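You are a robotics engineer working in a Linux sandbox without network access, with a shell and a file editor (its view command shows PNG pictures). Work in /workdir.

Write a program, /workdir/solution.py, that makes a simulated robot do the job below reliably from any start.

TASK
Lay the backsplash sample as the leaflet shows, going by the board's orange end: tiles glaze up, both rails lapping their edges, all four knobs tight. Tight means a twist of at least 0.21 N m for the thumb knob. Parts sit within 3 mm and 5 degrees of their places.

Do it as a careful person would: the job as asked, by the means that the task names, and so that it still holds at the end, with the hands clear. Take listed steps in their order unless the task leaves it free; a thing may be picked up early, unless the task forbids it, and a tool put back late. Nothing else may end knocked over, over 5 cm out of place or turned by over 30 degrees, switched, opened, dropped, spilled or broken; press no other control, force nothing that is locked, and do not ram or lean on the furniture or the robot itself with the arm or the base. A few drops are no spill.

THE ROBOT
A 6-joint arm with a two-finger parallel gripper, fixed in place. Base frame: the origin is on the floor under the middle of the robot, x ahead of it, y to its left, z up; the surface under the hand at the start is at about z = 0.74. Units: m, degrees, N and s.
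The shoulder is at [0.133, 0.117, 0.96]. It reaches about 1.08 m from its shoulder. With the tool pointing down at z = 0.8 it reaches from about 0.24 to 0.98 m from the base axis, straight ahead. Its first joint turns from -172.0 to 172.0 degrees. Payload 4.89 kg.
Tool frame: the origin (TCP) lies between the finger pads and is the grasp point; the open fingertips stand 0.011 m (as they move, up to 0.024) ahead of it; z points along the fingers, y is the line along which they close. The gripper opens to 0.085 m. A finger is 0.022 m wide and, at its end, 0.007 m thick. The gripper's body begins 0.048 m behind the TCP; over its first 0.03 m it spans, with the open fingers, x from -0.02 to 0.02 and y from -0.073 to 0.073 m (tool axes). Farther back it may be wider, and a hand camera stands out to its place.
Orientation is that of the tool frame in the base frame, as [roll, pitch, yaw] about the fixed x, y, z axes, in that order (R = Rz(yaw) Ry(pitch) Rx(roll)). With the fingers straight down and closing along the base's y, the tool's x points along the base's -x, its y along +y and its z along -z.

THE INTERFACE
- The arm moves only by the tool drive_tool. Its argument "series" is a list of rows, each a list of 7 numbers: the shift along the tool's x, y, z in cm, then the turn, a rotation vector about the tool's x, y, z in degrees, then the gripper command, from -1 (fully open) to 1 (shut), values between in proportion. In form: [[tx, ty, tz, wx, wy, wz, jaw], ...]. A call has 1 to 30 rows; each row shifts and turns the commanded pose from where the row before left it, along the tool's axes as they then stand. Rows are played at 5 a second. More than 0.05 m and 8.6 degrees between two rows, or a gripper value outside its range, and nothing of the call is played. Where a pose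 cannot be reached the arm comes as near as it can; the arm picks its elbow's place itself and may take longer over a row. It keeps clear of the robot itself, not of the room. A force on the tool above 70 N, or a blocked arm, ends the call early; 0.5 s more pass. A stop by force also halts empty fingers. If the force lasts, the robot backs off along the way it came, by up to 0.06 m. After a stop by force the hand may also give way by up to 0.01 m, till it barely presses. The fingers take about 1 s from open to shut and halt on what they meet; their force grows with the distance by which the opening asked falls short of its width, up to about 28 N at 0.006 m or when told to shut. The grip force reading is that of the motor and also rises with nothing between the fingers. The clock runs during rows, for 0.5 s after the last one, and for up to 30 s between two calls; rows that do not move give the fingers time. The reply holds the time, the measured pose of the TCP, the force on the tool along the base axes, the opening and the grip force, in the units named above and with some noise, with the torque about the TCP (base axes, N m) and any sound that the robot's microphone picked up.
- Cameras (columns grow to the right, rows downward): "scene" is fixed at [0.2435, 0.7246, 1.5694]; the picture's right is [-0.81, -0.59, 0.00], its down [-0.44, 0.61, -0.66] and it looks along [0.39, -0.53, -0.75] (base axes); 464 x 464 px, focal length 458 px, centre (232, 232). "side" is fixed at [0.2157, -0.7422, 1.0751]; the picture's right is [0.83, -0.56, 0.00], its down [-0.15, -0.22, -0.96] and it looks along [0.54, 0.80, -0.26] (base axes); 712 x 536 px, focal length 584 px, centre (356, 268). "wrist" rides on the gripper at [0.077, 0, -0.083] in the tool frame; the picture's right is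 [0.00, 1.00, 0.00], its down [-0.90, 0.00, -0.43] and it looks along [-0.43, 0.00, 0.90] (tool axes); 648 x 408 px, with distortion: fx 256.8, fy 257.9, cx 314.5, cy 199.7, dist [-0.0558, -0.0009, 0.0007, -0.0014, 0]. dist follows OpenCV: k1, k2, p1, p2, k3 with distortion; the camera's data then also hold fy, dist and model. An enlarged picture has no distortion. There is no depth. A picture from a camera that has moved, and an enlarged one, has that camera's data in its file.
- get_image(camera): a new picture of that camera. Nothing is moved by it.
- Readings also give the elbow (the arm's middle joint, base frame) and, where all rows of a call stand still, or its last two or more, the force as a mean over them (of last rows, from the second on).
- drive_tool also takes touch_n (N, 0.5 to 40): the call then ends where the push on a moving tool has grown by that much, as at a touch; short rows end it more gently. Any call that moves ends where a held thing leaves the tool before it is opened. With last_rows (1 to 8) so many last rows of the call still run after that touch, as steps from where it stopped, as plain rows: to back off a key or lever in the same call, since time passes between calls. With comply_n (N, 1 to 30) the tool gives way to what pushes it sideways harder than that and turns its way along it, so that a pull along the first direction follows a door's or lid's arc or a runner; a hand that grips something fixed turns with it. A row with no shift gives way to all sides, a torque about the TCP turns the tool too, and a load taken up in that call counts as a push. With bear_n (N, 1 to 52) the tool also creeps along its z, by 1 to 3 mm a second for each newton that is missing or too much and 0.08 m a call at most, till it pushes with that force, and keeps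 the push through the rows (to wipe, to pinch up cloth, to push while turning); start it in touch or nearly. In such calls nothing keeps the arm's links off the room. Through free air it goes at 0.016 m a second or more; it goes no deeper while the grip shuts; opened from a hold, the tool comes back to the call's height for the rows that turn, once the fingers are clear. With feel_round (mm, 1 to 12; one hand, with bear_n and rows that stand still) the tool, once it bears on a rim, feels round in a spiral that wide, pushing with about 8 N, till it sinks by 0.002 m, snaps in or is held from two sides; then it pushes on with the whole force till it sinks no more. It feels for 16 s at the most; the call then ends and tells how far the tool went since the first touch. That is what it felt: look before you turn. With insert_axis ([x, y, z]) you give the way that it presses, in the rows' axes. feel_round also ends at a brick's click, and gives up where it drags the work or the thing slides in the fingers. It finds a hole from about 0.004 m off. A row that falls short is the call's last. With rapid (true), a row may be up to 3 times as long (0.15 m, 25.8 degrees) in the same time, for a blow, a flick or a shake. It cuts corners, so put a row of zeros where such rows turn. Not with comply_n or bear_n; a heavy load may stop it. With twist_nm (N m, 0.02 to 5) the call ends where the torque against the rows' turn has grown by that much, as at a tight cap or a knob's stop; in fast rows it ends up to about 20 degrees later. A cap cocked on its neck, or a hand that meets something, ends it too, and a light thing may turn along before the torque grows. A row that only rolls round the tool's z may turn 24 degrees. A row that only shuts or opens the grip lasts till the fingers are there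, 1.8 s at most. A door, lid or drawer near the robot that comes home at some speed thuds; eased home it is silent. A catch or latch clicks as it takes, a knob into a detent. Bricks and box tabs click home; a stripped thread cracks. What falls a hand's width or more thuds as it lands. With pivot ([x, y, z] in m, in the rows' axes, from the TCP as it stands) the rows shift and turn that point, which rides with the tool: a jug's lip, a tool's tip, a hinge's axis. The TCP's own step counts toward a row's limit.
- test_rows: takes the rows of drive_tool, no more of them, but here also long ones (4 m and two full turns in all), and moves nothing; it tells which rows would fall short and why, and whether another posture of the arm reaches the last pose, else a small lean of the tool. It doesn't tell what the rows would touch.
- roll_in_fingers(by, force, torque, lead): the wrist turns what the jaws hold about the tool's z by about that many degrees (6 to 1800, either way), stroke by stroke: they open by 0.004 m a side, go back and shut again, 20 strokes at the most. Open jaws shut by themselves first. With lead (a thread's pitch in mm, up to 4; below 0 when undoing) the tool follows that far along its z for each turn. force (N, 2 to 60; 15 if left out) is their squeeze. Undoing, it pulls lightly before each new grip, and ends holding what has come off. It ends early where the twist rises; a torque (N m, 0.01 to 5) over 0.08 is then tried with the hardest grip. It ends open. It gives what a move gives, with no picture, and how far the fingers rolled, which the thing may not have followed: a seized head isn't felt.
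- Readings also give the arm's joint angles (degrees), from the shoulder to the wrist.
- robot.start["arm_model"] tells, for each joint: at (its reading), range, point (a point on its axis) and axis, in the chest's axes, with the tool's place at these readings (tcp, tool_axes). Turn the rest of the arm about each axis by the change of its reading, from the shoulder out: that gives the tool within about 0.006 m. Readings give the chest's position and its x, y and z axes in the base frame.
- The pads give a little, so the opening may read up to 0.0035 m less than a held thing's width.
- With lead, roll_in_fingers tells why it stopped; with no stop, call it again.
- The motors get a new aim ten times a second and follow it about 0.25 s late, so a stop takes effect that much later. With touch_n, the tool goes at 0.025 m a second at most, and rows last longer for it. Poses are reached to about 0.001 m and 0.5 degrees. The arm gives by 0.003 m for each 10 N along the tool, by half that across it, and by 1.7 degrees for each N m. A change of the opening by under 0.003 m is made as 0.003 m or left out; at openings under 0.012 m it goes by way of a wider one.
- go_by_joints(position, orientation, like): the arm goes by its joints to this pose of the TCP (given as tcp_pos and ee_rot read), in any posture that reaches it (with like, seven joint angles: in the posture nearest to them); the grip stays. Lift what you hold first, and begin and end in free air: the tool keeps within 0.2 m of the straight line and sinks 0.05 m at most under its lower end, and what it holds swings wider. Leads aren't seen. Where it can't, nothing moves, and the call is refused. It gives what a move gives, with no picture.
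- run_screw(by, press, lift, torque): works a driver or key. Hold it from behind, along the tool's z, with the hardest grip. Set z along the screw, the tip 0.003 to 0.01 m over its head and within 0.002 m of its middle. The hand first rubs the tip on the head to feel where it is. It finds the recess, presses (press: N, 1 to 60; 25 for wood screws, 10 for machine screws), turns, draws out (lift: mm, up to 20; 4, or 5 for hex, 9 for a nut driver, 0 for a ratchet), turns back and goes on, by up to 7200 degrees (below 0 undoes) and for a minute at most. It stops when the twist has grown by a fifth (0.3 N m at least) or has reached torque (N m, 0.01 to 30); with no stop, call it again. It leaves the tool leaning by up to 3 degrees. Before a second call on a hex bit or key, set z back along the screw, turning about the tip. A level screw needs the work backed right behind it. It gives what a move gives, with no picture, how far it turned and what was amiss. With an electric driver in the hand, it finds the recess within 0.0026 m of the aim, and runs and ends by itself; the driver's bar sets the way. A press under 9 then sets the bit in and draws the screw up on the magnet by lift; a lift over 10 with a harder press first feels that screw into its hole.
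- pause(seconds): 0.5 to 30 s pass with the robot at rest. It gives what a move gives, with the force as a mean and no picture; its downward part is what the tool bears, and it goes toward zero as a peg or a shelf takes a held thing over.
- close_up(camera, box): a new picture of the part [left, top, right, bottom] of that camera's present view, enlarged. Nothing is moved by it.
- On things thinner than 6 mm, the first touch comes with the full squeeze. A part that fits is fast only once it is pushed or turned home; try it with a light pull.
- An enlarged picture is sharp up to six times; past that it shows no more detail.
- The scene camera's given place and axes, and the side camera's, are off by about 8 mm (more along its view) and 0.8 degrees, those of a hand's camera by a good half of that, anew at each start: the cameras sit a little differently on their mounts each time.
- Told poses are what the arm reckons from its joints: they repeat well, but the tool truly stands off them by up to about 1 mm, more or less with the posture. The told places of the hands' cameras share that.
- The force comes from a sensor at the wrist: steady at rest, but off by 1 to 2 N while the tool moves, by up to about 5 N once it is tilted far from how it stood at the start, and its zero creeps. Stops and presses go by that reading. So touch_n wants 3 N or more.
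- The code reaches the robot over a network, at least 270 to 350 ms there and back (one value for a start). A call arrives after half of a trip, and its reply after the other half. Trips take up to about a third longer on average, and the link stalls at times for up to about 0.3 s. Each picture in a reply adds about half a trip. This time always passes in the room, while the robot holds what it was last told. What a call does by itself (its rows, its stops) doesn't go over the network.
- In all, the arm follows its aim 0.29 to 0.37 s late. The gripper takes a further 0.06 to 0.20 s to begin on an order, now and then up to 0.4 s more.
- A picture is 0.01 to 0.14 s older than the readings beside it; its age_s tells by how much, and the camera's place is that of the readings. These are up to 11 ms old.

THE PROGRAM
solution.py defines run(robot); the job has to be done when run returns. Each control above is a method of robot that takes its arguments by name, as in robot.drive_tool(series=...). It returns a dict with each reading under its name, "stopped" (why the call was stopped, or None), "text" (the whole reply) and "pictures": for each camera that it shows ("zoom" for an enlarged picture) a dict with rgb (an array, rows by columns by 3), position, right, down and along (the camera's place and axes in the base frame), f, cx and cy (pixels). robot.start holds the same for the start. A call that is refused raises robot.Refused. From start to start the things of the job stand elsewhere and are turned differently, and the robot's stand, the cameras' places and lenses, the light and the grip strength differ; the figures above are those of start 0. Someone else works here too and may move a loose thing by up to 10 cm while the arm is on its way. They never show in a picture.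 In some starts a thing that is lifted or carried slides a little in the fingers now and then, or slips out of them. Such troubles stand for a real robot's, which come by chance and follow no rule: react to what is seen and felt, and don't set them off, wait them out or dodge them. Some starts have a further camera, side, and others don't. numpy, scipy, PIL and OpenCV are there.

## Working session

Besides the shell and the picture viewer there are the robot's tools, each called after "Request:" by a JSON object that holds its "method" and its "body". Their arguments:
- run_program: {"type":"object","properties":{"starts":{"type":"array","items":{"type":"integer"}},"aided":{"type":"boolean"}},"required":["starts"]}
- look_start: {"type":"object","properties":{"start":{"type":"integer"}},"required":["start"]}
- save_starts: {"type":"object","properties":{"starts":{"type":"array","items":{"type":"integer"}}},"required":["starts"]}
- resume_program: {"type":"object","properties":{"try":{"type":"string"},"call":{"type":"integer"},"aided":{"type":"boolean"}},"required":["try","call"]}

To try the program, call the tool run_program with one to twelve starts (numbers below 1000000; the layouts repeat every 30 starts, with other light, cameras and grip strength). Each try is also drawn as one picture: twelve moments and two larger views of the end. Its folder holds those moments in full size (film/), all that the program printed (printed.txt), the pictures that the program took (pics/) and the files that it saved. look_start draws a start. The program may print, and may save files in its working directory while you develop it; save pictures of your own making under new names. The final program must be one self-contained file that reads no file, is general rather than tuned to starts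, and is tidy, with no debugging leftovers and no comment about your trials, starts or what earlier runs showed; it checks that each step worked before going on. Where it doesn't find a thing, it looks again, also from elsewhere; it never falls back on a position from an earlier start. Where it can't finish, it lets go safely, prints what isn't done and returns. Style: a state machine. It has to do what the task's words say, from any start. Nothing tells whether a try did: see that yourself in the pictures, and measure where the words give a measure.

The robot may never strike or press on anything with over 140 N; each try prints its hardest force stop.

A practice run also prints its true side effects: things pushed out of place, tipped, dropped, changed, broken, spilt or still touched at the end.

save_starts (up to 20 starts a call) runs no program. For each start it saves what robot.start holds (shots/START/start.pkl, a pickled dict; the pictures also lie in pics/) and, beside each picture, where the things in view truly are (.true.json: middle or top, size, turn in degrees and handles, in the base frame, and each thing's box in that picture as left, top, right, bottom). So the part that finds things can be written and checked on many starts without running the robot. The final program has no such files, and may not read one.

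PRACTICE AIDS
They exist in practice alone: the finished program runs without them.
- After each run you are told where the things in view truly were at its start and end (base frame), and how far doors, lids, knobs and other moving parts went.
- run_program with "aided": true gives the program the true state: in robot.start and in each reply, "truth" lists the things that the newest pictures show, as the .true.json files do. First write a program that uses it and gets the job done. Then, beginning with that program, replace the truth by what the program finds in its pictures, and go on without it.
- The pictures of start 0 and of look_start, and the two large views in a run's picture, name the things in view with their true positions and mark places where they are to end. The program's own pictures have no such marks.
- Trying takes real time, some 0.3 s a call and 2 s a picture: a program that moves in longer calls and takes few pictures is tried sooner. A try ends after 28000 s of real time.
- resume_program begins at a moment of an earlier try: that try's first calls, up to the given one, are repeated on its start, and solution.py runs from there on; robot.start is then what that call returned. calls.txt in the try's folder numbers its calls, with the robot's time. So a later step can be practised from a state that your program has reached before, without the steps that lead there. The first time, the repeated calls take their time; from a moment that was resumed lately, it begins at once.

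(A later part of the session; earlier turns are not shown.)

View /tmp/m.png

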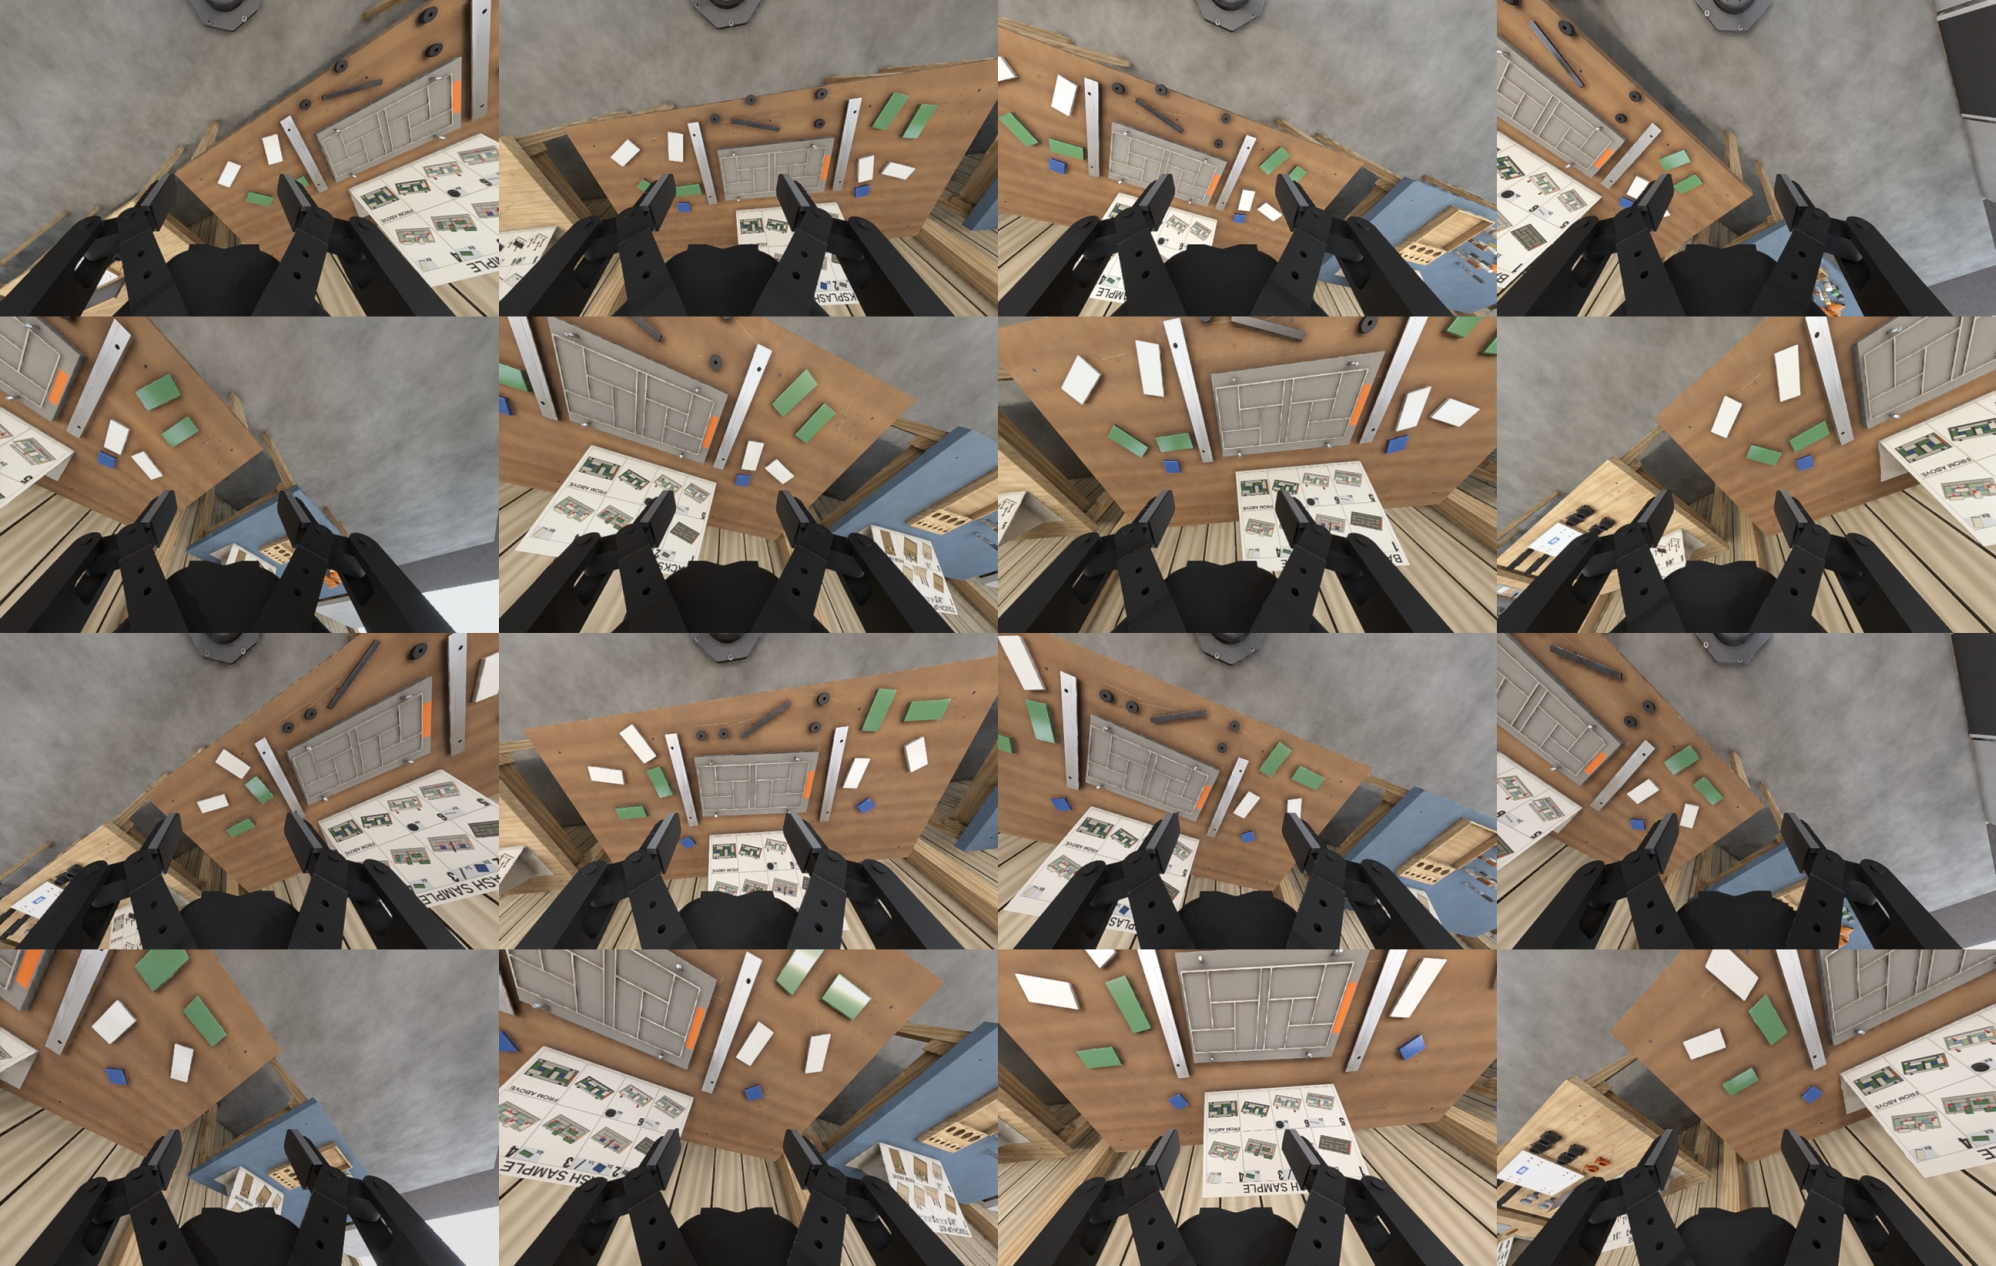

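```bash
cd /workdir && cat > dev/t1.py <<'E'
import pickle,numpy as np,cv2,itertools
from scipy.spatial.transform import Rotation
def tip_ahead(w): return float(np.interp(w,[0,.0172,.0304,.0512,.0685,.0853],[.0239,.0242,.0233,.0206,.0166,.0107]))
def box(xs,ys,zs): return np.array(list(itertools.product(xs,ys,zs)),float)
def hand_hulls(w):
    h=w/2; t=tip_ahead(w); out=[box([-.04,.04],[-.04,.04],[-.069])]
    for s in(1,-1):
        out.append(np.vstack([box([-.012,.012],[h-.0005,h+.008],[t+.001]),box([-.012,.012],[h-.0005,h+.015],[t-.003,t-.04])])*[1,s,1])
        out.append(np.vstack([box([-.021,.021],[h,h+.034],[t-.039]),box([-.021,.021],[.003,.075],[-.072])])*[1,s,1])
    return out
class View:
    def __init__(s,p,reading):
        s.rgb=p['rgb']; s.R=np.stack([p['right'],p['down'],p['along']],1); s.p=p['position']; s.f=p['f']; s.c=np.array([p['cx'],p['cy']])-.5
        s.tp=np.array(reading['tcp_pos']); s.tR=Rotation.from_euler('xyz',reading['ee_rot'],degrees=True).as_matrix(); s.w=reading['width']
    def proj(s,X):
        q=(X-s.p)@s.R; return q[...,:2]/np.maximum(q[...,2:],1e-3)*s.f+s.c
if __name__=='__main__':
    L=[]
    for s in(35,57,52): 
        d=pickle.load(open(f'runs/010_start{s}/data.pkl','rb'))['shots']; L+=[(d[5]['reading'],d[5]['pic'])]
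    for f in('007','008'):
        for r,p in pickle.load(open(f'runs/{f}_start0/shots.pkl','rb')):
            if p['rgb'].shape[1]==648 and 'dist' not in p and r['width']<.08: L.append((r,p))
    ims=[]
    for r,p in L[:9]:
        v=View(p,r); im=(255*(p['rgb']/255.)**.5).astype('u1')[:408].copy()
        for H in hand_hulls(v.w):
            cv2.polylines(im,[cv2.convexHull(v.proj(v.tp+H@v.tR.T).astype('i4'))],True,(255,0,0))
        ims.append(im)
    while len(ims)<9: ims.append(0*ims[0])
    cv2.imwrite('/tmp/m.png',np.vstack([np.hstack(ims[i*3:i*3+3]) for i in range(3)])[...,::-1])
E
python dev/t1.py
```

```text
(no output)
```

View /tmp/m.png

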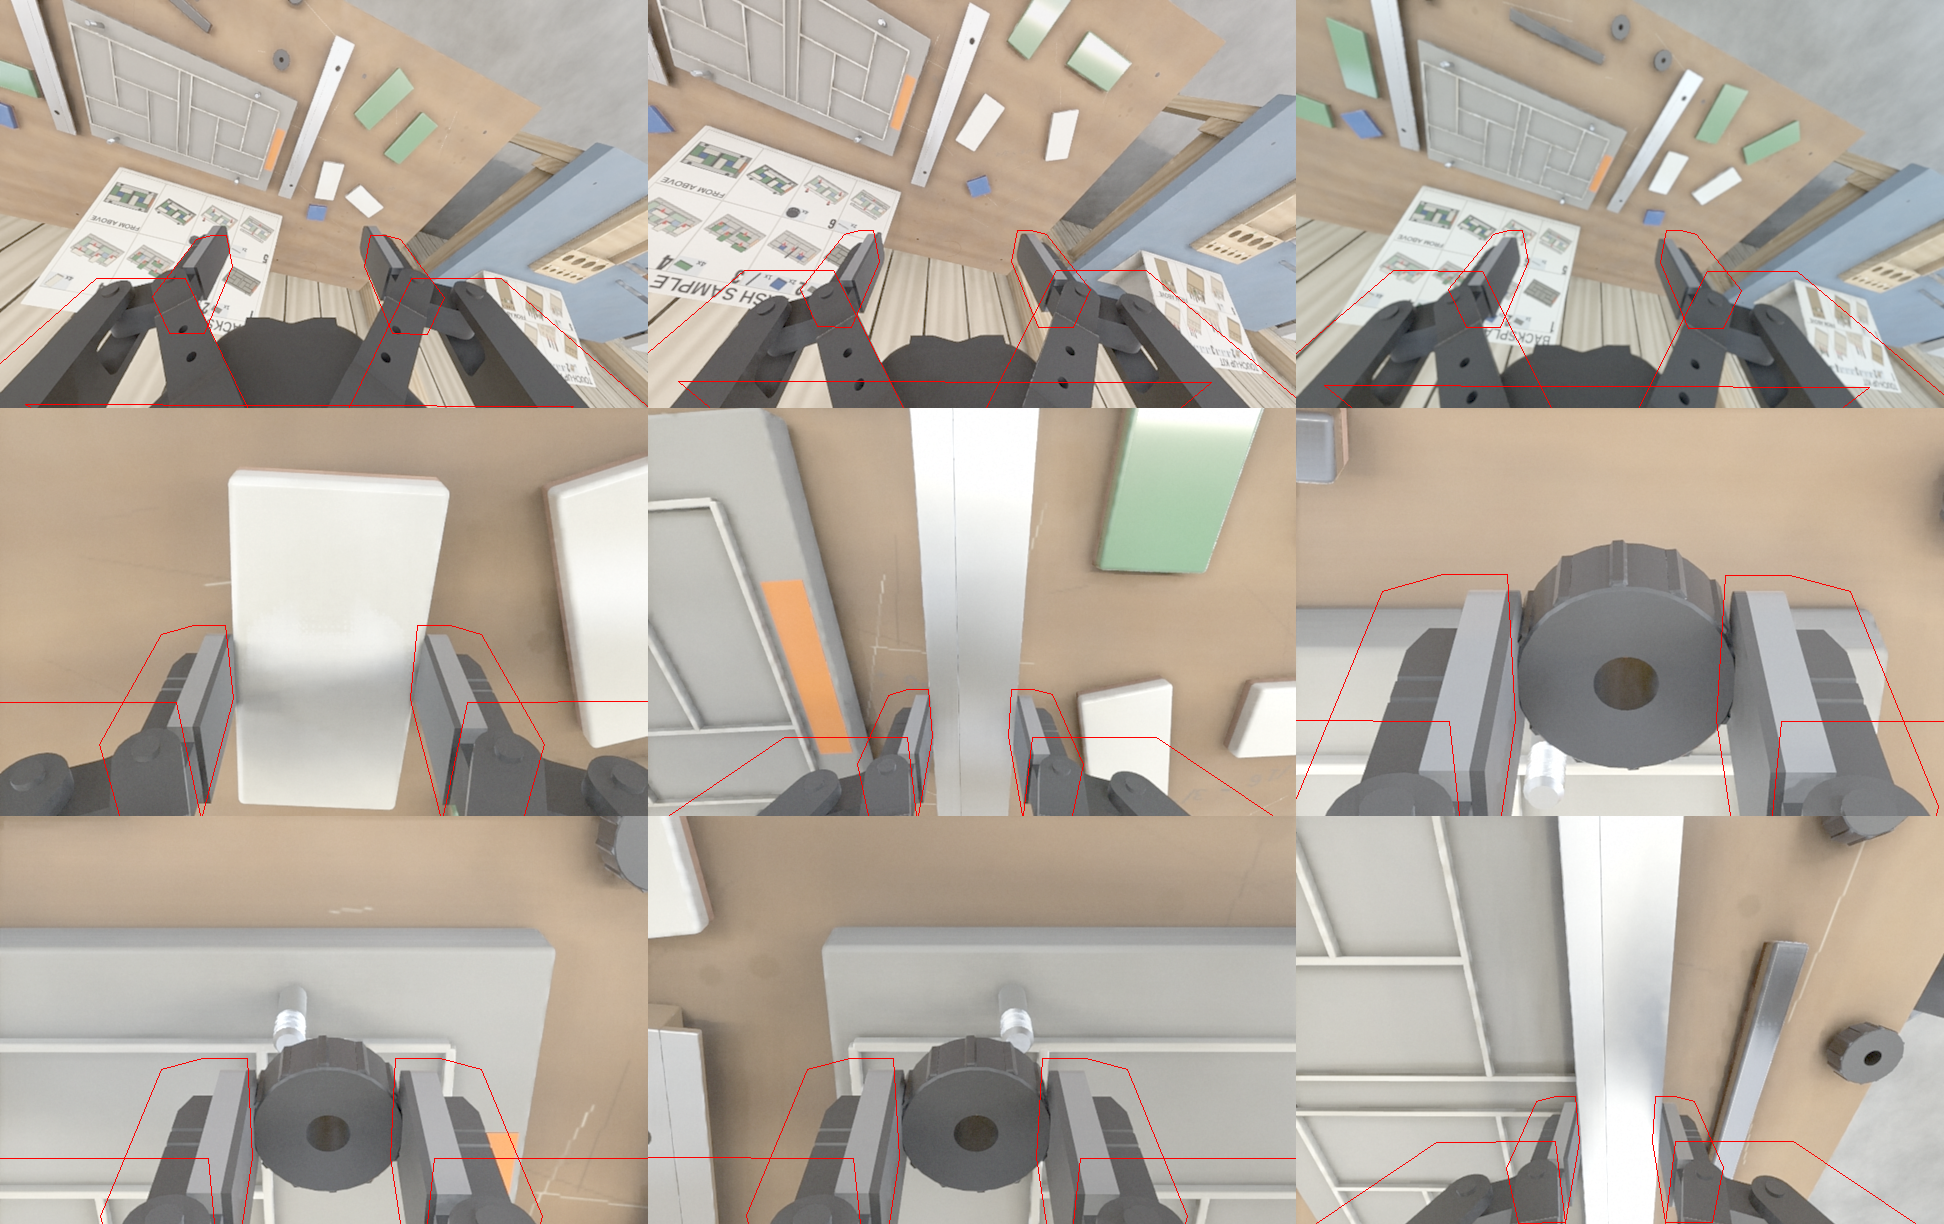

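```bash
cd /workdir && cat > dev/t2.py <<'E'
import sys; sys.path.insert(0,'dev')
from t1 import *
import t1,time
def hidden(v,m=.003):
    M=np.zeros(v.rgb.shape[:2],'u1')
    H=hand_hulls(v.w); H[0][:,2]=-.047; H[0][:,0]*=.5
    for h in H: cv2.fillConvexPoly(M,cv2.convexHull(v.proj(v.tp+h@v.tR.T).astype('i4')),1)
    k=int(m/.09*v.f)*2+1
    return cv2.dilate(M,np.ones((k,k)))
xs=np.arange(.36,1.2,.002); ys=np.arange(-.75,.9,.002)
X=np.stack([*np.meshgrid(xs,ys,indexing='ij'),np.full((len(xs),len(ys)),.753)],-1)
out=[]
for s in (31,33,35,36,42,52,56,57):
    d=pickle.load(open(f'runs/010_start{s}/data.pkl','rb'))['shots'][:8]
    A=[];W=[];cols=[]
    for x in d:
        v=View(x['pic'],x['reading']); uv=v.proj(X).astype('f4')
        im=cv2.remap(v.rgb,uv,None,cv2.INTER_LINEAR).astype('f4'); ok=cv2.remap(1-hidden(v),uv,None,cv2.INTER_NEAREST)>0
        ray=X-v.p; cos=-ray[...,2]/np.linalg.norm(ray,axis=-1); w=ok*(cos>.55)*cos**4
        r,g,b=np.moveaxis(im+1,-1,0); t=(w>0)&((r-b)/r>.25)&((g-b)/(r-b+1e-3)<.65)&((g-b)/(r-b+1e-3)>.25)
        c=np.median(im[t],0); cols.append(c.astype(int).tolist())
        A.append(im*np.array([165,120,82])/c); W.append(w)
    print(s,cols)
    A=np.array(A);W=np.array(W)
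    lum=A.sum(-1); o=np.argsort(lum,0); cw=np.cumsum(np.take_along_axis(W,o,0),0); k=(cw<cw[-1]*.5).sum(0); pick=np.take_along_axis(o,k[None],0)
    M=np.take_along_axis(A,pick[...,None],0)[0]*(cw[-1]>0)[...,None]
    out.append(np.clip(M,0,255).astype('u1')[::-1,::-1])
cv2.imwrite('/tmp/m.png',np.vstack([np.hstack(out[i*2:i*2+2]) for i in range(4)])[...,::-1])
E
python dev/t2.py
```

```text
31 [[139, 104, 71], [150, 113, 78], [141, 107, 74], [147, 111, 76], [146, 110, 76], [156, 118, 83], [153, 116, 81], [151, 113, 78]]
33 [[144, 114, 86], [129, 103, 78], [136, 108, 83], [138, 109, 83], [128, 101, 78], [140, 111, 86], [136, 108, 82], [130, 103, 78]]
35 [[144, 109, 78], [145, 110, 79], [162, 124, 90], [158, 121, 87], [141, 107, 77], [144, 110, 80], [146, 111, 81], [149, 113, 81]]
36 [[146, 117, 86], [141, 114, 85], [136, 110, 81], [148, 120, 88], [138, 112, 83], [150, 122, 91], [144, 116, 86], [141, 114, 83]]
42 [[142, 111, 86], [133, 104, 80], [135, 106, 81], [142, 111, 85], [144, 113, 87], [137, 107, 82], [146, 114, 89], [132, 103, 79]]
52 [[131, 107, 80], [134, 110, 83], [134, 110, 83], [149, 122, 92], [126, 103, 78], [128, 105, 79], [137, 112, 85], [139, 113, 86]]
56 [[133, 102, 76], [130, 101, 76], [133, 103, 78], [142, 110, 83], [133, 102, 77], [134, 104, 79], [130, 100, 75], [127, 98, 74]]
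57 [[132, 99, 73], [153, 116, 86], [143, 108, 80], [137, 104, 77], [131, 99, 73], [136, 103, 77], [152, 116, 86], [139, 105, 77]]
```

View /tmp/m.png

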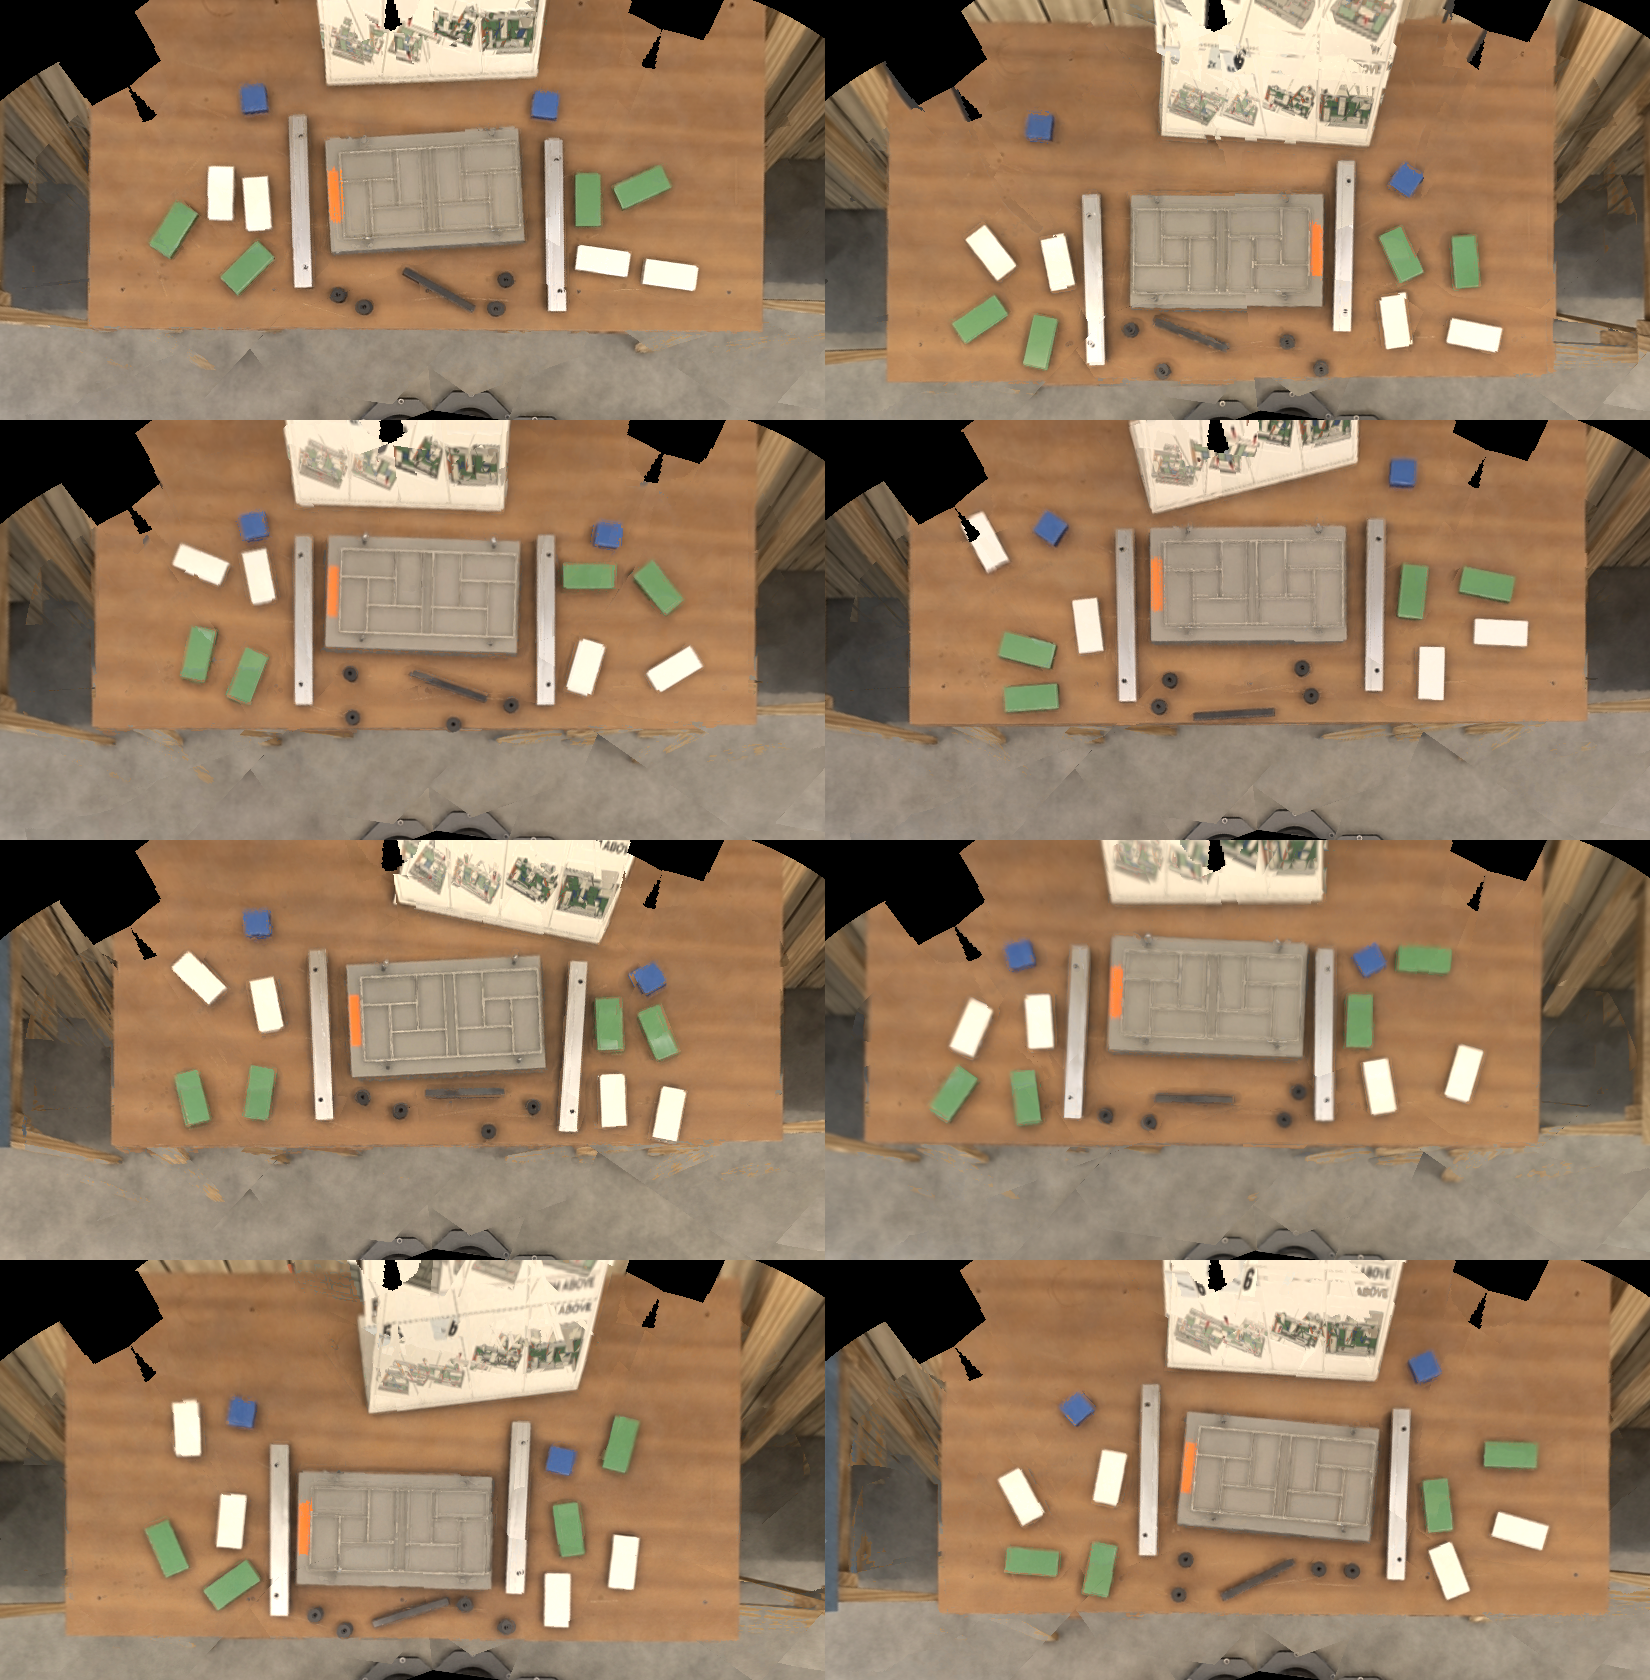

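```bash
cd /workdir && mkdir -p src && cat > src/a_head.py <<'E'
"""Lays the backsplash sample: tiles into their pockets, rails over the studs, knobs tight.

The work is a state machine (class Job). Everything is found with the wrist camera: a survey from
above maps the table, and edge fits in close pictures give the poses that are gripped and laid.
Lengths are in metres and angles in degrees, in the base frame unless a name says otherwise.
"""
import itertools
from collections import Counter, namedtuple

import cv2
import numpy as np
from scipy.ndimage import gaussian_filter1d
from scipy.spatial.transform import Rotation

# ---------------------------------------------------------------------------------------------
# The kit. The board's frame lies on its floor, in the middle of the ribs; x points away from the
# orange end. A part's frame lies in the middle of its top; x runs along it, a rail's lip is at +y.
# ---------------------------------------------------------------------------------------------

TABLE_Z = 0.740
BOARD_X, BOARD_Y, BOARD_THICK, BOARD_ROUND = (-0.2025, 0.1825), 0.112, 0.020, 0.003
ORANGE_X = -0.190
RIB_WIDTH, RIB_HEIGHT = 0.003, 0.004
RIBS = [((-0.1755, y), (0.1755, y)) for y in (-0.0825, 0.0825)] + [
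    ((side * x0, y0), (side * x1, y1)) for side in (-1, 1) for x0, y0, x1, y1 in (
        (0.0105, -0.0825, 0.0105, 0.0825), (0.1755, -0.0825, 0.1755, 0.0825),
        (0.0655, -0.0275, 0.0655, 0.0825), (0.1205, -0.0825, 0.1205, 0.0275),
        (0.0655, 0.0275, 0.1755, 0.0275), (0.0105, -0.0275, 0.1205, -0.0275))]
STUDS = [(x, y) for y in (-0.0975, 0.0975) for x in (-0.130, 0.130)]
STUD_RADIUS, STUD_HEIGHT = 0.004, 0.028

SIZE = {"liner": (0.160, 0.016, 0.013), "blue": (0.050, 0.050, 0.013),
        "green": (0.105, 0.050, 0.013), "white": (0.105, 0.050, 0.013),
        "rail": (0.340, 0.034, 0.017), "knob": (0.0295, 0.0295, 0.017)}
TILES = ("liner", "blue", "green", "white")
GLAZE_DEPTH, GLAZE_ROUND = 0.008, 0.0015
RAIL_HOLES, RAIL_HOLE_RADIUS = ((-0.130, -0.0055), (0.130, -0.0055)), 0.005
KNOB_BORE_RADIUS, KNOB_GRIP_HEIGHT = 0.0042, 0.012

# The leaflet's steps, in its order: what goes where on the board, and how it is turned.
Slot = namedtuple("Slot", "kind x y angle")
SLOTS = [Slot("liner", 0.0, 0.0, 90), Slot("blue", -0.093, 0.0, 0), Slot("blue", 0.093, 0.0, 0),
         Slot("green", -0.1205, 0.055, 0), Slot("green", -0.0655, -0.055, 0),
         Slot("green", 0.038, 0.0275, 90), Slot("green", 0.148, -0.0275, 90),
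         Slot("white", -0.038, 0.0275, 90), Slot("white", -0.148, -0.0275, 90),
         Slot("white", 0.1205, 0.055, 0), Slot("white", 0.0655, -0.055, 0),
         Slot("rail", 0.0, 0.092, 180), Slot("rail", 0.0, -0.092, 0),
         *[Slot("knob", x, y, 0) for x, y in STUDS]]

LEAFLET_HALF_WIDTH, LEAFLET_DEPTH, LEAFLET_HEIGHT, LEAFLET_SLOPE = 0.21, 0.18, 0.27, 62


class Trouble(Exception):
    """A step went otherwise than planned; the job looks at the table afresh."""


# ---------------------------------------------------------------------------------------------
# Geometry
# ---------------------------------------------------------------------------------------------

UP = np.array([0.0, 0.0, 1.0])
FAN = np.stack([np.cos(np.radians(np.arange(0, 360, 0.5))),
                np.sin(np.radians(np.arange(0, 360, 0.5)))], axis=1)


def rotation(vector):
    return Rotation.from_rotvec(vector, degrees=True).as_matrix()


def rotation_vector(matrix):
    return Rotation.from_matrix(matrix).as_rotvec(degrees=True)


def about_z(angle):
    return rotation([0.0, 0.0, angle])


def heading(angle):
    return about_z(angle)[:, 0]


def angle_of(vector):
    return float(np.degrees(np.arctan2(vector[1], vector[0])))


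def wrap(angle, period=360):
    return (angle + period / 2) % period - period / 2


def unit(vectors):
    return vectors / np.maximum(np.linalg.norm(vectors, axis=-1, keepdims=True), 1e-12)


def lattice(*axes):
    return np.array(list(itertools.product(*axes)), float)


def ring(radius, z, count=24):
    return np.column_stack([radius * FAN[::len(FAN) // count], np.full(count, z)])


def gap(moving, fixed, shifts=((0.0, 0.0),), swept=False):
    """Distance in plan between two convex point sets, for each shift (or sweep) of the first."""
    room = (FAN @ fixed[:, :2].T).min(axis=1) - (FAN @ moving[:, :2].T).max(axis=1)
    advance = np.asarray(shifts)[:, :2] @ FAN.T
    return (room - (np.maximum(advance, 0) if swept else advance)).max(axis=1)


class Frame:
    """A rigid pose: origin p and axes R."""

    def __init__(self, p, R):
        self.p, self.R = np.array(p, float), np.array(R, float)

    def __matmul__(self, other):
        return Frame(self.outer(other.p), self.R @ other.R)

    def inverse(self):
        return Frame(-self.R.T @ self.p, self.R.T)

    def outer(self, points):
        return np.asarray(points) @ self.R.T + self.p

    def inner(self, points):
        return (np.asarray(points) - self.p) @ self.R

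    def nudged(self, shift, turn=(0.0, 0.0, 0.0)):
        """The frame shifted along and turned about its own axes."""
        return self @ Frame(shift, rotation(turn))

    @property
    def angle(self):
        return angle_of(self.R[:, 0])

    @property
    def slant(self):
        return float(np.degrees(np.arccos(min(1.0, abs(self.R[2, 2])))))


def level(x, y, z, angle=0.0):
    return Frame([x, y, z], about_z(angle))


def body_of(kind):
    """Corner points of a part, in its own frame."""
    length, width, height = SIZE[kind]
    if kind == "knob":
        return np.vstack([ring(width / 2 + 0.0005, z) for z in (0.0, -height)])
    return lattice((-length / 2, length / 2), (-width / 2, width / 2), (0.0, -height))


class Part:
    def __init__(self, kind, frame):
        self.kind, self.frame = kind, frame

    @property
    def body(self):
        return self.frame.outer(body_of(self.kind))


def seat_of(slot):
    """The pose of a laid part in the board's frame."""
    under = SIZE["rail"][2] if slot.kind == "knob" else 0.0
    return level(slot.x, slot.y, under + SIZE[slot.kind][2], slot.angle)


BOARD_BODY = lattice(BOARD_X, (-BOARD_Y, BOARD_Y), (0.0, -BOARD_THICK))
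STUD_BODIES = [np.vstack([ring(STUD_RADIUS, z, 8) for z in (0.0, STUD_HEIGHT)]) + [x, y, 0.0]
               for x, y in STUDS]
LEAFLET_BODY = np.vstack([
    lattice((0.0, LEAFLET_DEPTH), (-LEAFLET_HALF_WIDTH, LEAFLET_HALF_WIDTH), (0.0,)),
    lattice((LEAFLET_HEIGHT / np.tan(np.radians(LEAFLET_SLOPE)), LEAFLET_DEPTH),
            (-LEAFLET_HALF_WIDTH, LEAFLET_HALF_WIDTH), (LEAFLET_HEIGHT,))])


def leaflet_distance(leaflet, points):
    """How far the nearest point is from the leaflet's stand (frame: middle of its foot, x back)."""
    x, y, z = leaflet.inner(points).T
    slope = np.radians(LEAFLET_SLOPE)
    return float(np.max([z * np.cos(slope) - x * np.sin(slope), x - LEAFLET_DEPTH,
                         abs(y) - LEAFLET_HALF_WIDTH, z - LEAFLET_HEIGHT], axis=0).min())


# ---------------------------------------------------------------------------------------------
# The hand's shape, in the tool's frame
# ---------------------------------------------------------------------------------------------

WIDE_OPEN = 0.085
FINGER_HALF_WIDTH, PAD_THICK, FINGER_THICK = 0.011, 0.007, 0.014


def tip_ahead(opening):
    """How far the fingertips stand ahead of the TCP."""
    return float(np.interp(opening, [0.0, 0.0172, 0.0304, 0.0512, 0.0685, 0.0853],
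                           [0.0239, 0.0242, 0.0233, 0.0206, 0.0166, 0.0107]))


def finger_bodies(opening):
    inner, tip, across = opening / 2, tip_ahead(opening), (-FINGER_HALF_WIDTH, FINGER_HALF_WIDTH)
    finger = np.vstack([lattice(across, (inner, inner + PAD_THICK), (tip,)),
                        lattice(across, (inner, inner + FINGER_THICK), (tip - 0.003, tip - 0.04))])
    return [finger, finger * [1, -1, 1]]


def gripper_bodies(opening):
    inner, tip = opening / 2, tip_ahead(opening)
    link = np.vstack([lattice((-0.02, 0.02), (inner, inner + 0.033), (tip - 0.040,)),
                      lattice((-0.02, 0.02), (0.003, 0.073), (-0.072,))])
    palm = lattice((-0.02, 0.02), (-0.04, 0.04), (-0.047, -0.072))
    return [*finger_bodies(opening), link, link * [1, -1, 1], palm]


CAMERA_AND_WRIST = np.vstack([lattice((0.055, 0.11), (-0.025, 0.025), (-0.06, -0.125)),
                              lattice((-0.065,), (-0.025, 0.025), (-0.095, -0.15)),
                              *[ring(0.048, z, 12) for z in (-0.08, -0.13, -0.18)],
                              *[ring(0.065, z, 12) for z in (-0.21, -0.26, -0.31)]])


E
cat > src/b_vision.py <<'E'
# ---------------------------------------------------------------------------------------------
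# Pictures and edge fits
# ---------------------------------------------------------------------------------------------

Edges = namedtuple("Edges", "points along outward step weight")
Fit = namedtuple("Fit", "frame support count")

# The colour step to be expected across an edge, going outward, as weights on red, green and blue.
ANY_STEP, DARKER, BRIGHTER = (0.0, 0.0, 0.0), (-0.4, -0.4, -0.4), (0.4, 0.4, 0.4)
REDDER, WARMER = (1.3, -1.0, -0.3), (1.0, 0.0, -1.0)
COLOUR_AXES = np.array([[0.2, 0.2, 0.2], [1.0, 0.0, -1.0], [-0.6, 1.2, -0.6]], np.float32)


class View:
    """A wrist picture, with the tool's pose and the camera's mount correction."""

    def __init__(self, picture, tool, opening, mount):
        self.rgb = picture["rgb"].astype(np.float32)
        axes = np.stack([picture["right"], picture["down"], picture["along"]], axis=1)
        self.told = Frame(picture["position"], Rotation.from_matrix(axes).as_matrix())
        self.focal, self.centre = picture["f"], np.array([picture["cx"], picture["cy"]]) - 0.5
        self.tool, self.opening = tool, opening
        self.remount(mount)

    def remount(self, mount):
        self.eye = self.told @ mount

    def project(self, points):
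        local = self.eye.inner(points)
        pixels = local[..., :2] / np.maximum(local[..., 2:], 1e-3) * self.focal + self.centre
        return np.clip(pixels, -2e4, 2e4).astype(np.float32)

    def sample(self, points, image=None):
        image = self.rgb if image is None else image
        return cv2.remap(image, self.project(points), None, cv2.INTER_LINEAR)

    def clear_mask(self, bodies=(), hand_margin=0.0015):
        """1 where neither the gripper nor one of the bodies is in the way."""
        mask = np.ones(self.rgb.shape[:2], np.float32)
        hand = [self.tool.outer(body) for body in gripper_bodies(self.opening)]
        for group, margin in ((hand, int(hand_margin / 0.1 * self.focal)), (bodies, 1)):
            for body in group:
                hull = cv2.convexHull(np.round(self.project(body)).astype(np.int32))
                cv2.fillConvexPoly(mask, hull, 0)
                cv2.polylines(mask, [hull], True, 0, 2 * margin + 1)
        return mask


def straight_edge(start, end, outward, step, weight=1.0, pitch=0.003):
    start, end = np.asarray(start, float), np.asarray(end, float)
    count = max(2, int(np.linalg.norm(end - start) / pitch))
    return Edges(np.linspace(start, end, count), *[np.tile(value, (count, 1)) for value in
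                                                   (unit(end - start), outward, step)],
                 np.full(count, weight))


def round_edge(centre, radius, step, weight=1.0, count=36):
    outward = ring(1.0, 0.0, count)
    return Edges(centre + radius * outward, np.cross(UP, outward), outward,
                 np.tile(step, (count, 1)), np.full(count, weight))


def joined(edges):
    return Edges(*[np.concatenate(column) for column in zip(*edges)])


def chosen(edges, keep):
    return Edges(*[column[keep] for column in edges])


def block_edges(xs, ys, eye, rounding, depth, far_step, near_step, near_weight, inset):
    """Outline of a block: the top's rounded edge where a side is hidden, else a line on the side."""
    edges = []
    corners = np.array([(xs[0], ys[0], 0), (xs[1], ys[0], 0), (xs[1], ys[1], 0), (xs[0], ys[1], 0)])
    for start, end in zip(corners, np.roll(corners, -1, axis=0)):
        along = unit(end - start)
        outward = np.cross(along, UP)
        beyond = (eye - start) @ outward
        if beyond > 0:
            shift, step, weight = -depth * UP, near_step, near_weight
        else:
            grazing = unit(eye[2] * outward - beyond * UP)
            shift, step, weight = rounding * (grazing - outward - UP), far_step, 1.0
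        edges.append(straight_edge(start + inset * along + shift, end - inset * along + shift,
                                   outward, step, weight))
    return edges


def part_edges(kind, eye):
    """The edges of a part that show from the eye, all in the part's frame."""
    length, width, _ = SIZE[kind]
    xs, ys = (-length / 2, length / 2), (-width / 2, width / 2)
    if kind in TILES:
        return joined(block_edges(xs, ys, eye, GLAZE_ROUND, GLAZE_DEPTH, ANY_STEP, REDDER, 1.0, 0.003))
    if kind == "rail":
        holes = [round_edge([x, y, 0.0], RAIL_HOLE_RADIUS, BRIGHTER) for x, y in RAIL_HOLES]
        return joined(block_edges(xs, ys, eye, 0.0, 0.0, ANY_STEP, ANY_STEP, 0.5, 0.002) + holes)
    rim = round_edge(np.zeros(3), width / 2, BRIGHTER, count=72)
    facing = rim.outward @ eye > width / 2
    rim.points[facing, 2] = -KNOB_GRIP_HEIGHT
    rim.weight[facing] = 0.5
    return joined([rim, round_edge(np.zeros(3), KNOB_BORE_RADIUS, ANY_STEP)])


def board_edges(eye):
    """The ribs' edges and the board's outline as they show from the eye, in the board's frame."""
    edges = block_edges(BOARD_X, (-BOARD_Y, BOARD_Y), eye, BOARD_ROUND, BOARD_THICK,
                        WARMER, WARMER, 0.2, 0.01)
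    for start, end in RIBS:
        start, end = np.array([*start, 0.0]), np.array([*end, 0.0])
        along = unit(end - start)
        for outward in (np.cross(along, UP), np.cross(UP, along)):
            hidden_side = (eye - start) @ outward < RIB_WIDTH / 2
            shift = outward * RIB_WIDTH / 2 + (RIB_HEIGHT * UP if hidden_side else 0.0)
            edges.append(straight_edge(start + 0.005 * along + shift, end - 0.005 * along + shift,
                                       outward, DARKER, 1.0 if hidden_side else 0.2, 0.004))
    return joined(edges)


def measure_edges(view, mask, frame, edges, reach):
    """Seeks each visible edge point across its edge, up to reach from where the frame puts it.

    Gives the points, the directions of search, the offsets found and their weights (0: no edge).
    """
    points, along = frame.outer(edges.points), edges.along @ frame.R.T
    across = unit(np.cross(along, points - view.eye.p))
    across *= np.sign(np.sum(across * (edges.outward @ frame.R.T), axis=1, keepdims=True))
    nearby = points[:, None] + np.array([-0.001, 0.0, 0.001])[:, None] * across[:, None]
    seen = view.sample(nearby, mask).min(axis=1) > 0.99
    if not seen.any():
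        return np.zeros((0, 3)), np.zeros((0, 3)), np.zeros(0), np.zeros(0)
    points, along, across, edges = points[seen], along[seen], across[seen], chosen(edges, seen)

    pitch = float(np.median(view.eye.inner(points)[:, 2])) / view.focal / 2
    half = int(reach / pitch) + 2
    offsets = np.arange(-half - 5, half + 6) * pitch
    probes = points[:, None] + offsets[:, None] * across[:, None]
    profile = np.mean([view.sample(probes + k * pitch * along[:, None]) for k in (-2, 0, 2)], axis=0)
    slope = gaussian_filter1d(profile, 1.8, axis=1, order=1)[:, 5:-5]
    response = np.where(edges.step.any(axis=1)[:, None], np.einsum("nsc,nc->ns", slope, edges.step),
                        np.linalg.norm(slope @ COLOUR_AXES.T, axis=2))
    response *= view.sample(probes[:, 5:-5], mask) > 0.99
    before, middle, after = response[:, :-2], response[:, 1:-1], response[:, 2:]
    offsets = offsets[6:-6]
    peaks = middle * ((middle >= before) & (middle > after))
    rows, best = np.arange(len(points)), np.argmax(peaks * np.exp(-0.5 * (offsets / reach) ** 2), axis=1)
    before, middle, after = before[rows, best], middle[rows, best], after[rows, best]
    found = offsets[best] + pitch * np.clip(
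        0.5 * (after - before) / np.maximum(2 * middle - before - after, 1e-6), -1, 1)
    return points, across, found, edges.weight * np.clip(peaks[rows, best] - 0.7, 0, 1.5) / 1.5


def motion_rows(frame, points, across):
    """How a shift (m) and a turn (degrees) of the frame move the points along their directions."""
    directions = across @ frame.R
    return np.hstack([directions, np.radians(np.cross(frame.inner(points), directions))])


def robust_step(rows, offsets, weights, spread, drift, scale):
    """Least-squares step that sheds outliers; spread and drift are the prior's width and offset."""
    step, trust = np.zeros(rows.shape[1]), weights
    for tolerance in scale * np.array([1.0, 0.7, 0.5, 0.35, 0.35]):
        trust = weights / (1 + ((offsets - rows @ step) / tolerance) ** 2) ** 2 / 0.0006 ** 2
        step = np.linalg.solve(rows.T @ (trust[:, None] * rows) + np.diag(1 / spread ** 2),
                               rows.T @ (trust * offsets) - drift / spread ** 2)
    return step


def fit_edges(views, model, guess, spread, reach, covers=()):
    """Fits a model's pose to its edges in the views.

    spread says how far the pose may stray from the guess, along and about each of its axes.
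    The fit's support is the share of the visible edge points that were found in their place.
    """
    masks = [view.clear_mask(covers) for view in views]
    frame, spread = guess, np.array(spread, float)
    for span in (reach, reach, (reach + 0.001) / 2, 0.0012, 0.001):
        points, across, offsets, weights = map(np.concatenate, zip(*[
            measure_edges(view, mask, frame, model(frame.inner(view.eye.p)), span)
            for view, mask in zip(views, masks)]))
        if len(points) < 10:
            return Fit(guess, 0.0, len(points))
        rows, moved = motion_rows(frame, points, across), guess.inverse() @ frame
        step = robust_step(rows, offsets, weights, spread,
                           np.concatenate([moved.p, rotation_vector(moved.R)]), span)
        frame = frame.nudged(step[:3], step[3:])
    return Fit(frame, float(np.mean((weights > 0.05) & (abs(offsets - rows @ step) < 0.0005))), len(points))


def fit_part(views, kind, guess, spread, reach, covers=()):
    return fit_edges(views, lambda eye: part_edges(kind, eye), guess, spread, reach, covers)


def fit_mount(views, board, mount):
    """Fits the board's pose and the camera's mount together, to views at different yaws."""
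    spread = np.array([0.01, 0.01, 1e-6, 0.05, 0.05, 2.0, 0.01, 0.01, 0.01, 1.0, 1.0, 1.0])
    for span in (0.002, 0.002, 0.0012, 0.001):
        blocks = []
        for view in views:
            view.remount(mount)
            covers = [board.outer(stud) for stud in STUD_BODIES]
            points, across, offsets, weights = measure_edges(
                view, view.clear_mask(covers), board, board_edges(board.inner(view.eye.p)), span)
            rows = np.hstack([motion_rows(board, points, across), -motion_rows(view.eye, points, across)])
            blocks.append((rows, offsets, weights))
        rows, offsets, weights = map(np.concatenate, zip(*blocks))
        step = robust_step(rows, offsets, weights, spread, np.zeros(12), span)
        board, mount = board.nudged(step[:3], step[3:6]), mount.nudged(step[6:9], step[9:])
    return Fit(board, float(np.mean((weights > 0.05) & (abs(offsets - rows @ step) < 0.0005))), len(rows)), mount


E
cat > dev/load.py <<'E'
import pickle,glob,numpy as np
np.set_printoptions(precision=2,suppress=True,linewidth=200)
def source(*parts): return ''.join(open(f).read() for f in sorted(glob.glob('/workdir/src/[a-z]_*.py')) if not parts or f.split('/')[-1][0] in parts)
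E
cat > dev/t3.py <<'E'
import sys; sys.path.insert(0,'dev')
from load import *
exec(source('a','b'))
I=Frame([0,0,0],np.eye(3))
def tool(r): return Frame(r['tcp_pos'],Rotation.from_euler('xyz',r['ee_rot'],degrees=True).as_matrix())
def mk(x,m=I): return View(x['pic'],tool(x['reading']),x['reading']['width'],m)
if __name__=='__main__':
  for s in (31,33,35,36,42,52,56,57):
    D=pickle.load(open(f'runs/010_start{s}/data.pkl','rb')); b=D['things'][0]
    B=level(*b['centre'][:2],.76,b['yaw']).nudged([.009,0,0])
    V=[mk(x) for x in D['shots'] if x['tag']=='board']
    F=[fit_edges([v],board_edges,B,[.01,.01,.01,1,1,3],.006) for v in V]
    print(s,[(round(f.support,2),f.count,(B.inner(f.frame.p)*1000).round(1).tolist()) for f in F])
E
python dev/t3.py
```

```text
31 [(0.57, 1304, [3.8, -0.3, 5.9]), (0.64, 947, [1.0, 2.0, 6.5]), (0.68, 954, [1.3, -3.7, 5.9])]
33 [(0.5, 1315, [8.9, 1.1, -2.0]), (0.64, 1001, [-0.3, 9.1, -3.2]), (0.21, 969, [-0.3, -5.6, -8.8])]
35 [(0.61, 1372, [1.8, -4.8, -8.9]), (0.65, 1023, [5.2, 1.8, -8.5]), (0.64, 1101, [-4.6, -1.5, -8.6])]
36 [(0.57, 1302, [-0.9, 5.6, 4.1]), (0.61, 962, [-4.3, -1.5, 4.7]), (0.67, 963, [6.2, 2.0, 4.7])]
42 [(0.6, 1313, [-0.4, 2.9, -5.7]), (0.67, 969, [-1.9, -1.6, -5.5]), (0.71, 983, [4.0, 1.4, -5.3])]
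52 [(0.62, 1308, [5.0, 2.1, -0.2]), (0.7, 968, [-0.6, 3.4, -0.1]), (0.69, 965, [3.6, -3.7, -0.1])]
56 [(0.61, 1308, [6.9, -2.4, 4.9]), (0.68, 952, [1.8, 5.1, 5.1]), (0.68, 932, [-0.9, -7.3, 4.5])]
57 [(0.6, 1311, [0.1, -0.1, -3.1]), (0.69, 971, [1.7, -2.2, -2.1]), (0.62, 992, [1.9, 1.2, -3.0])]
```

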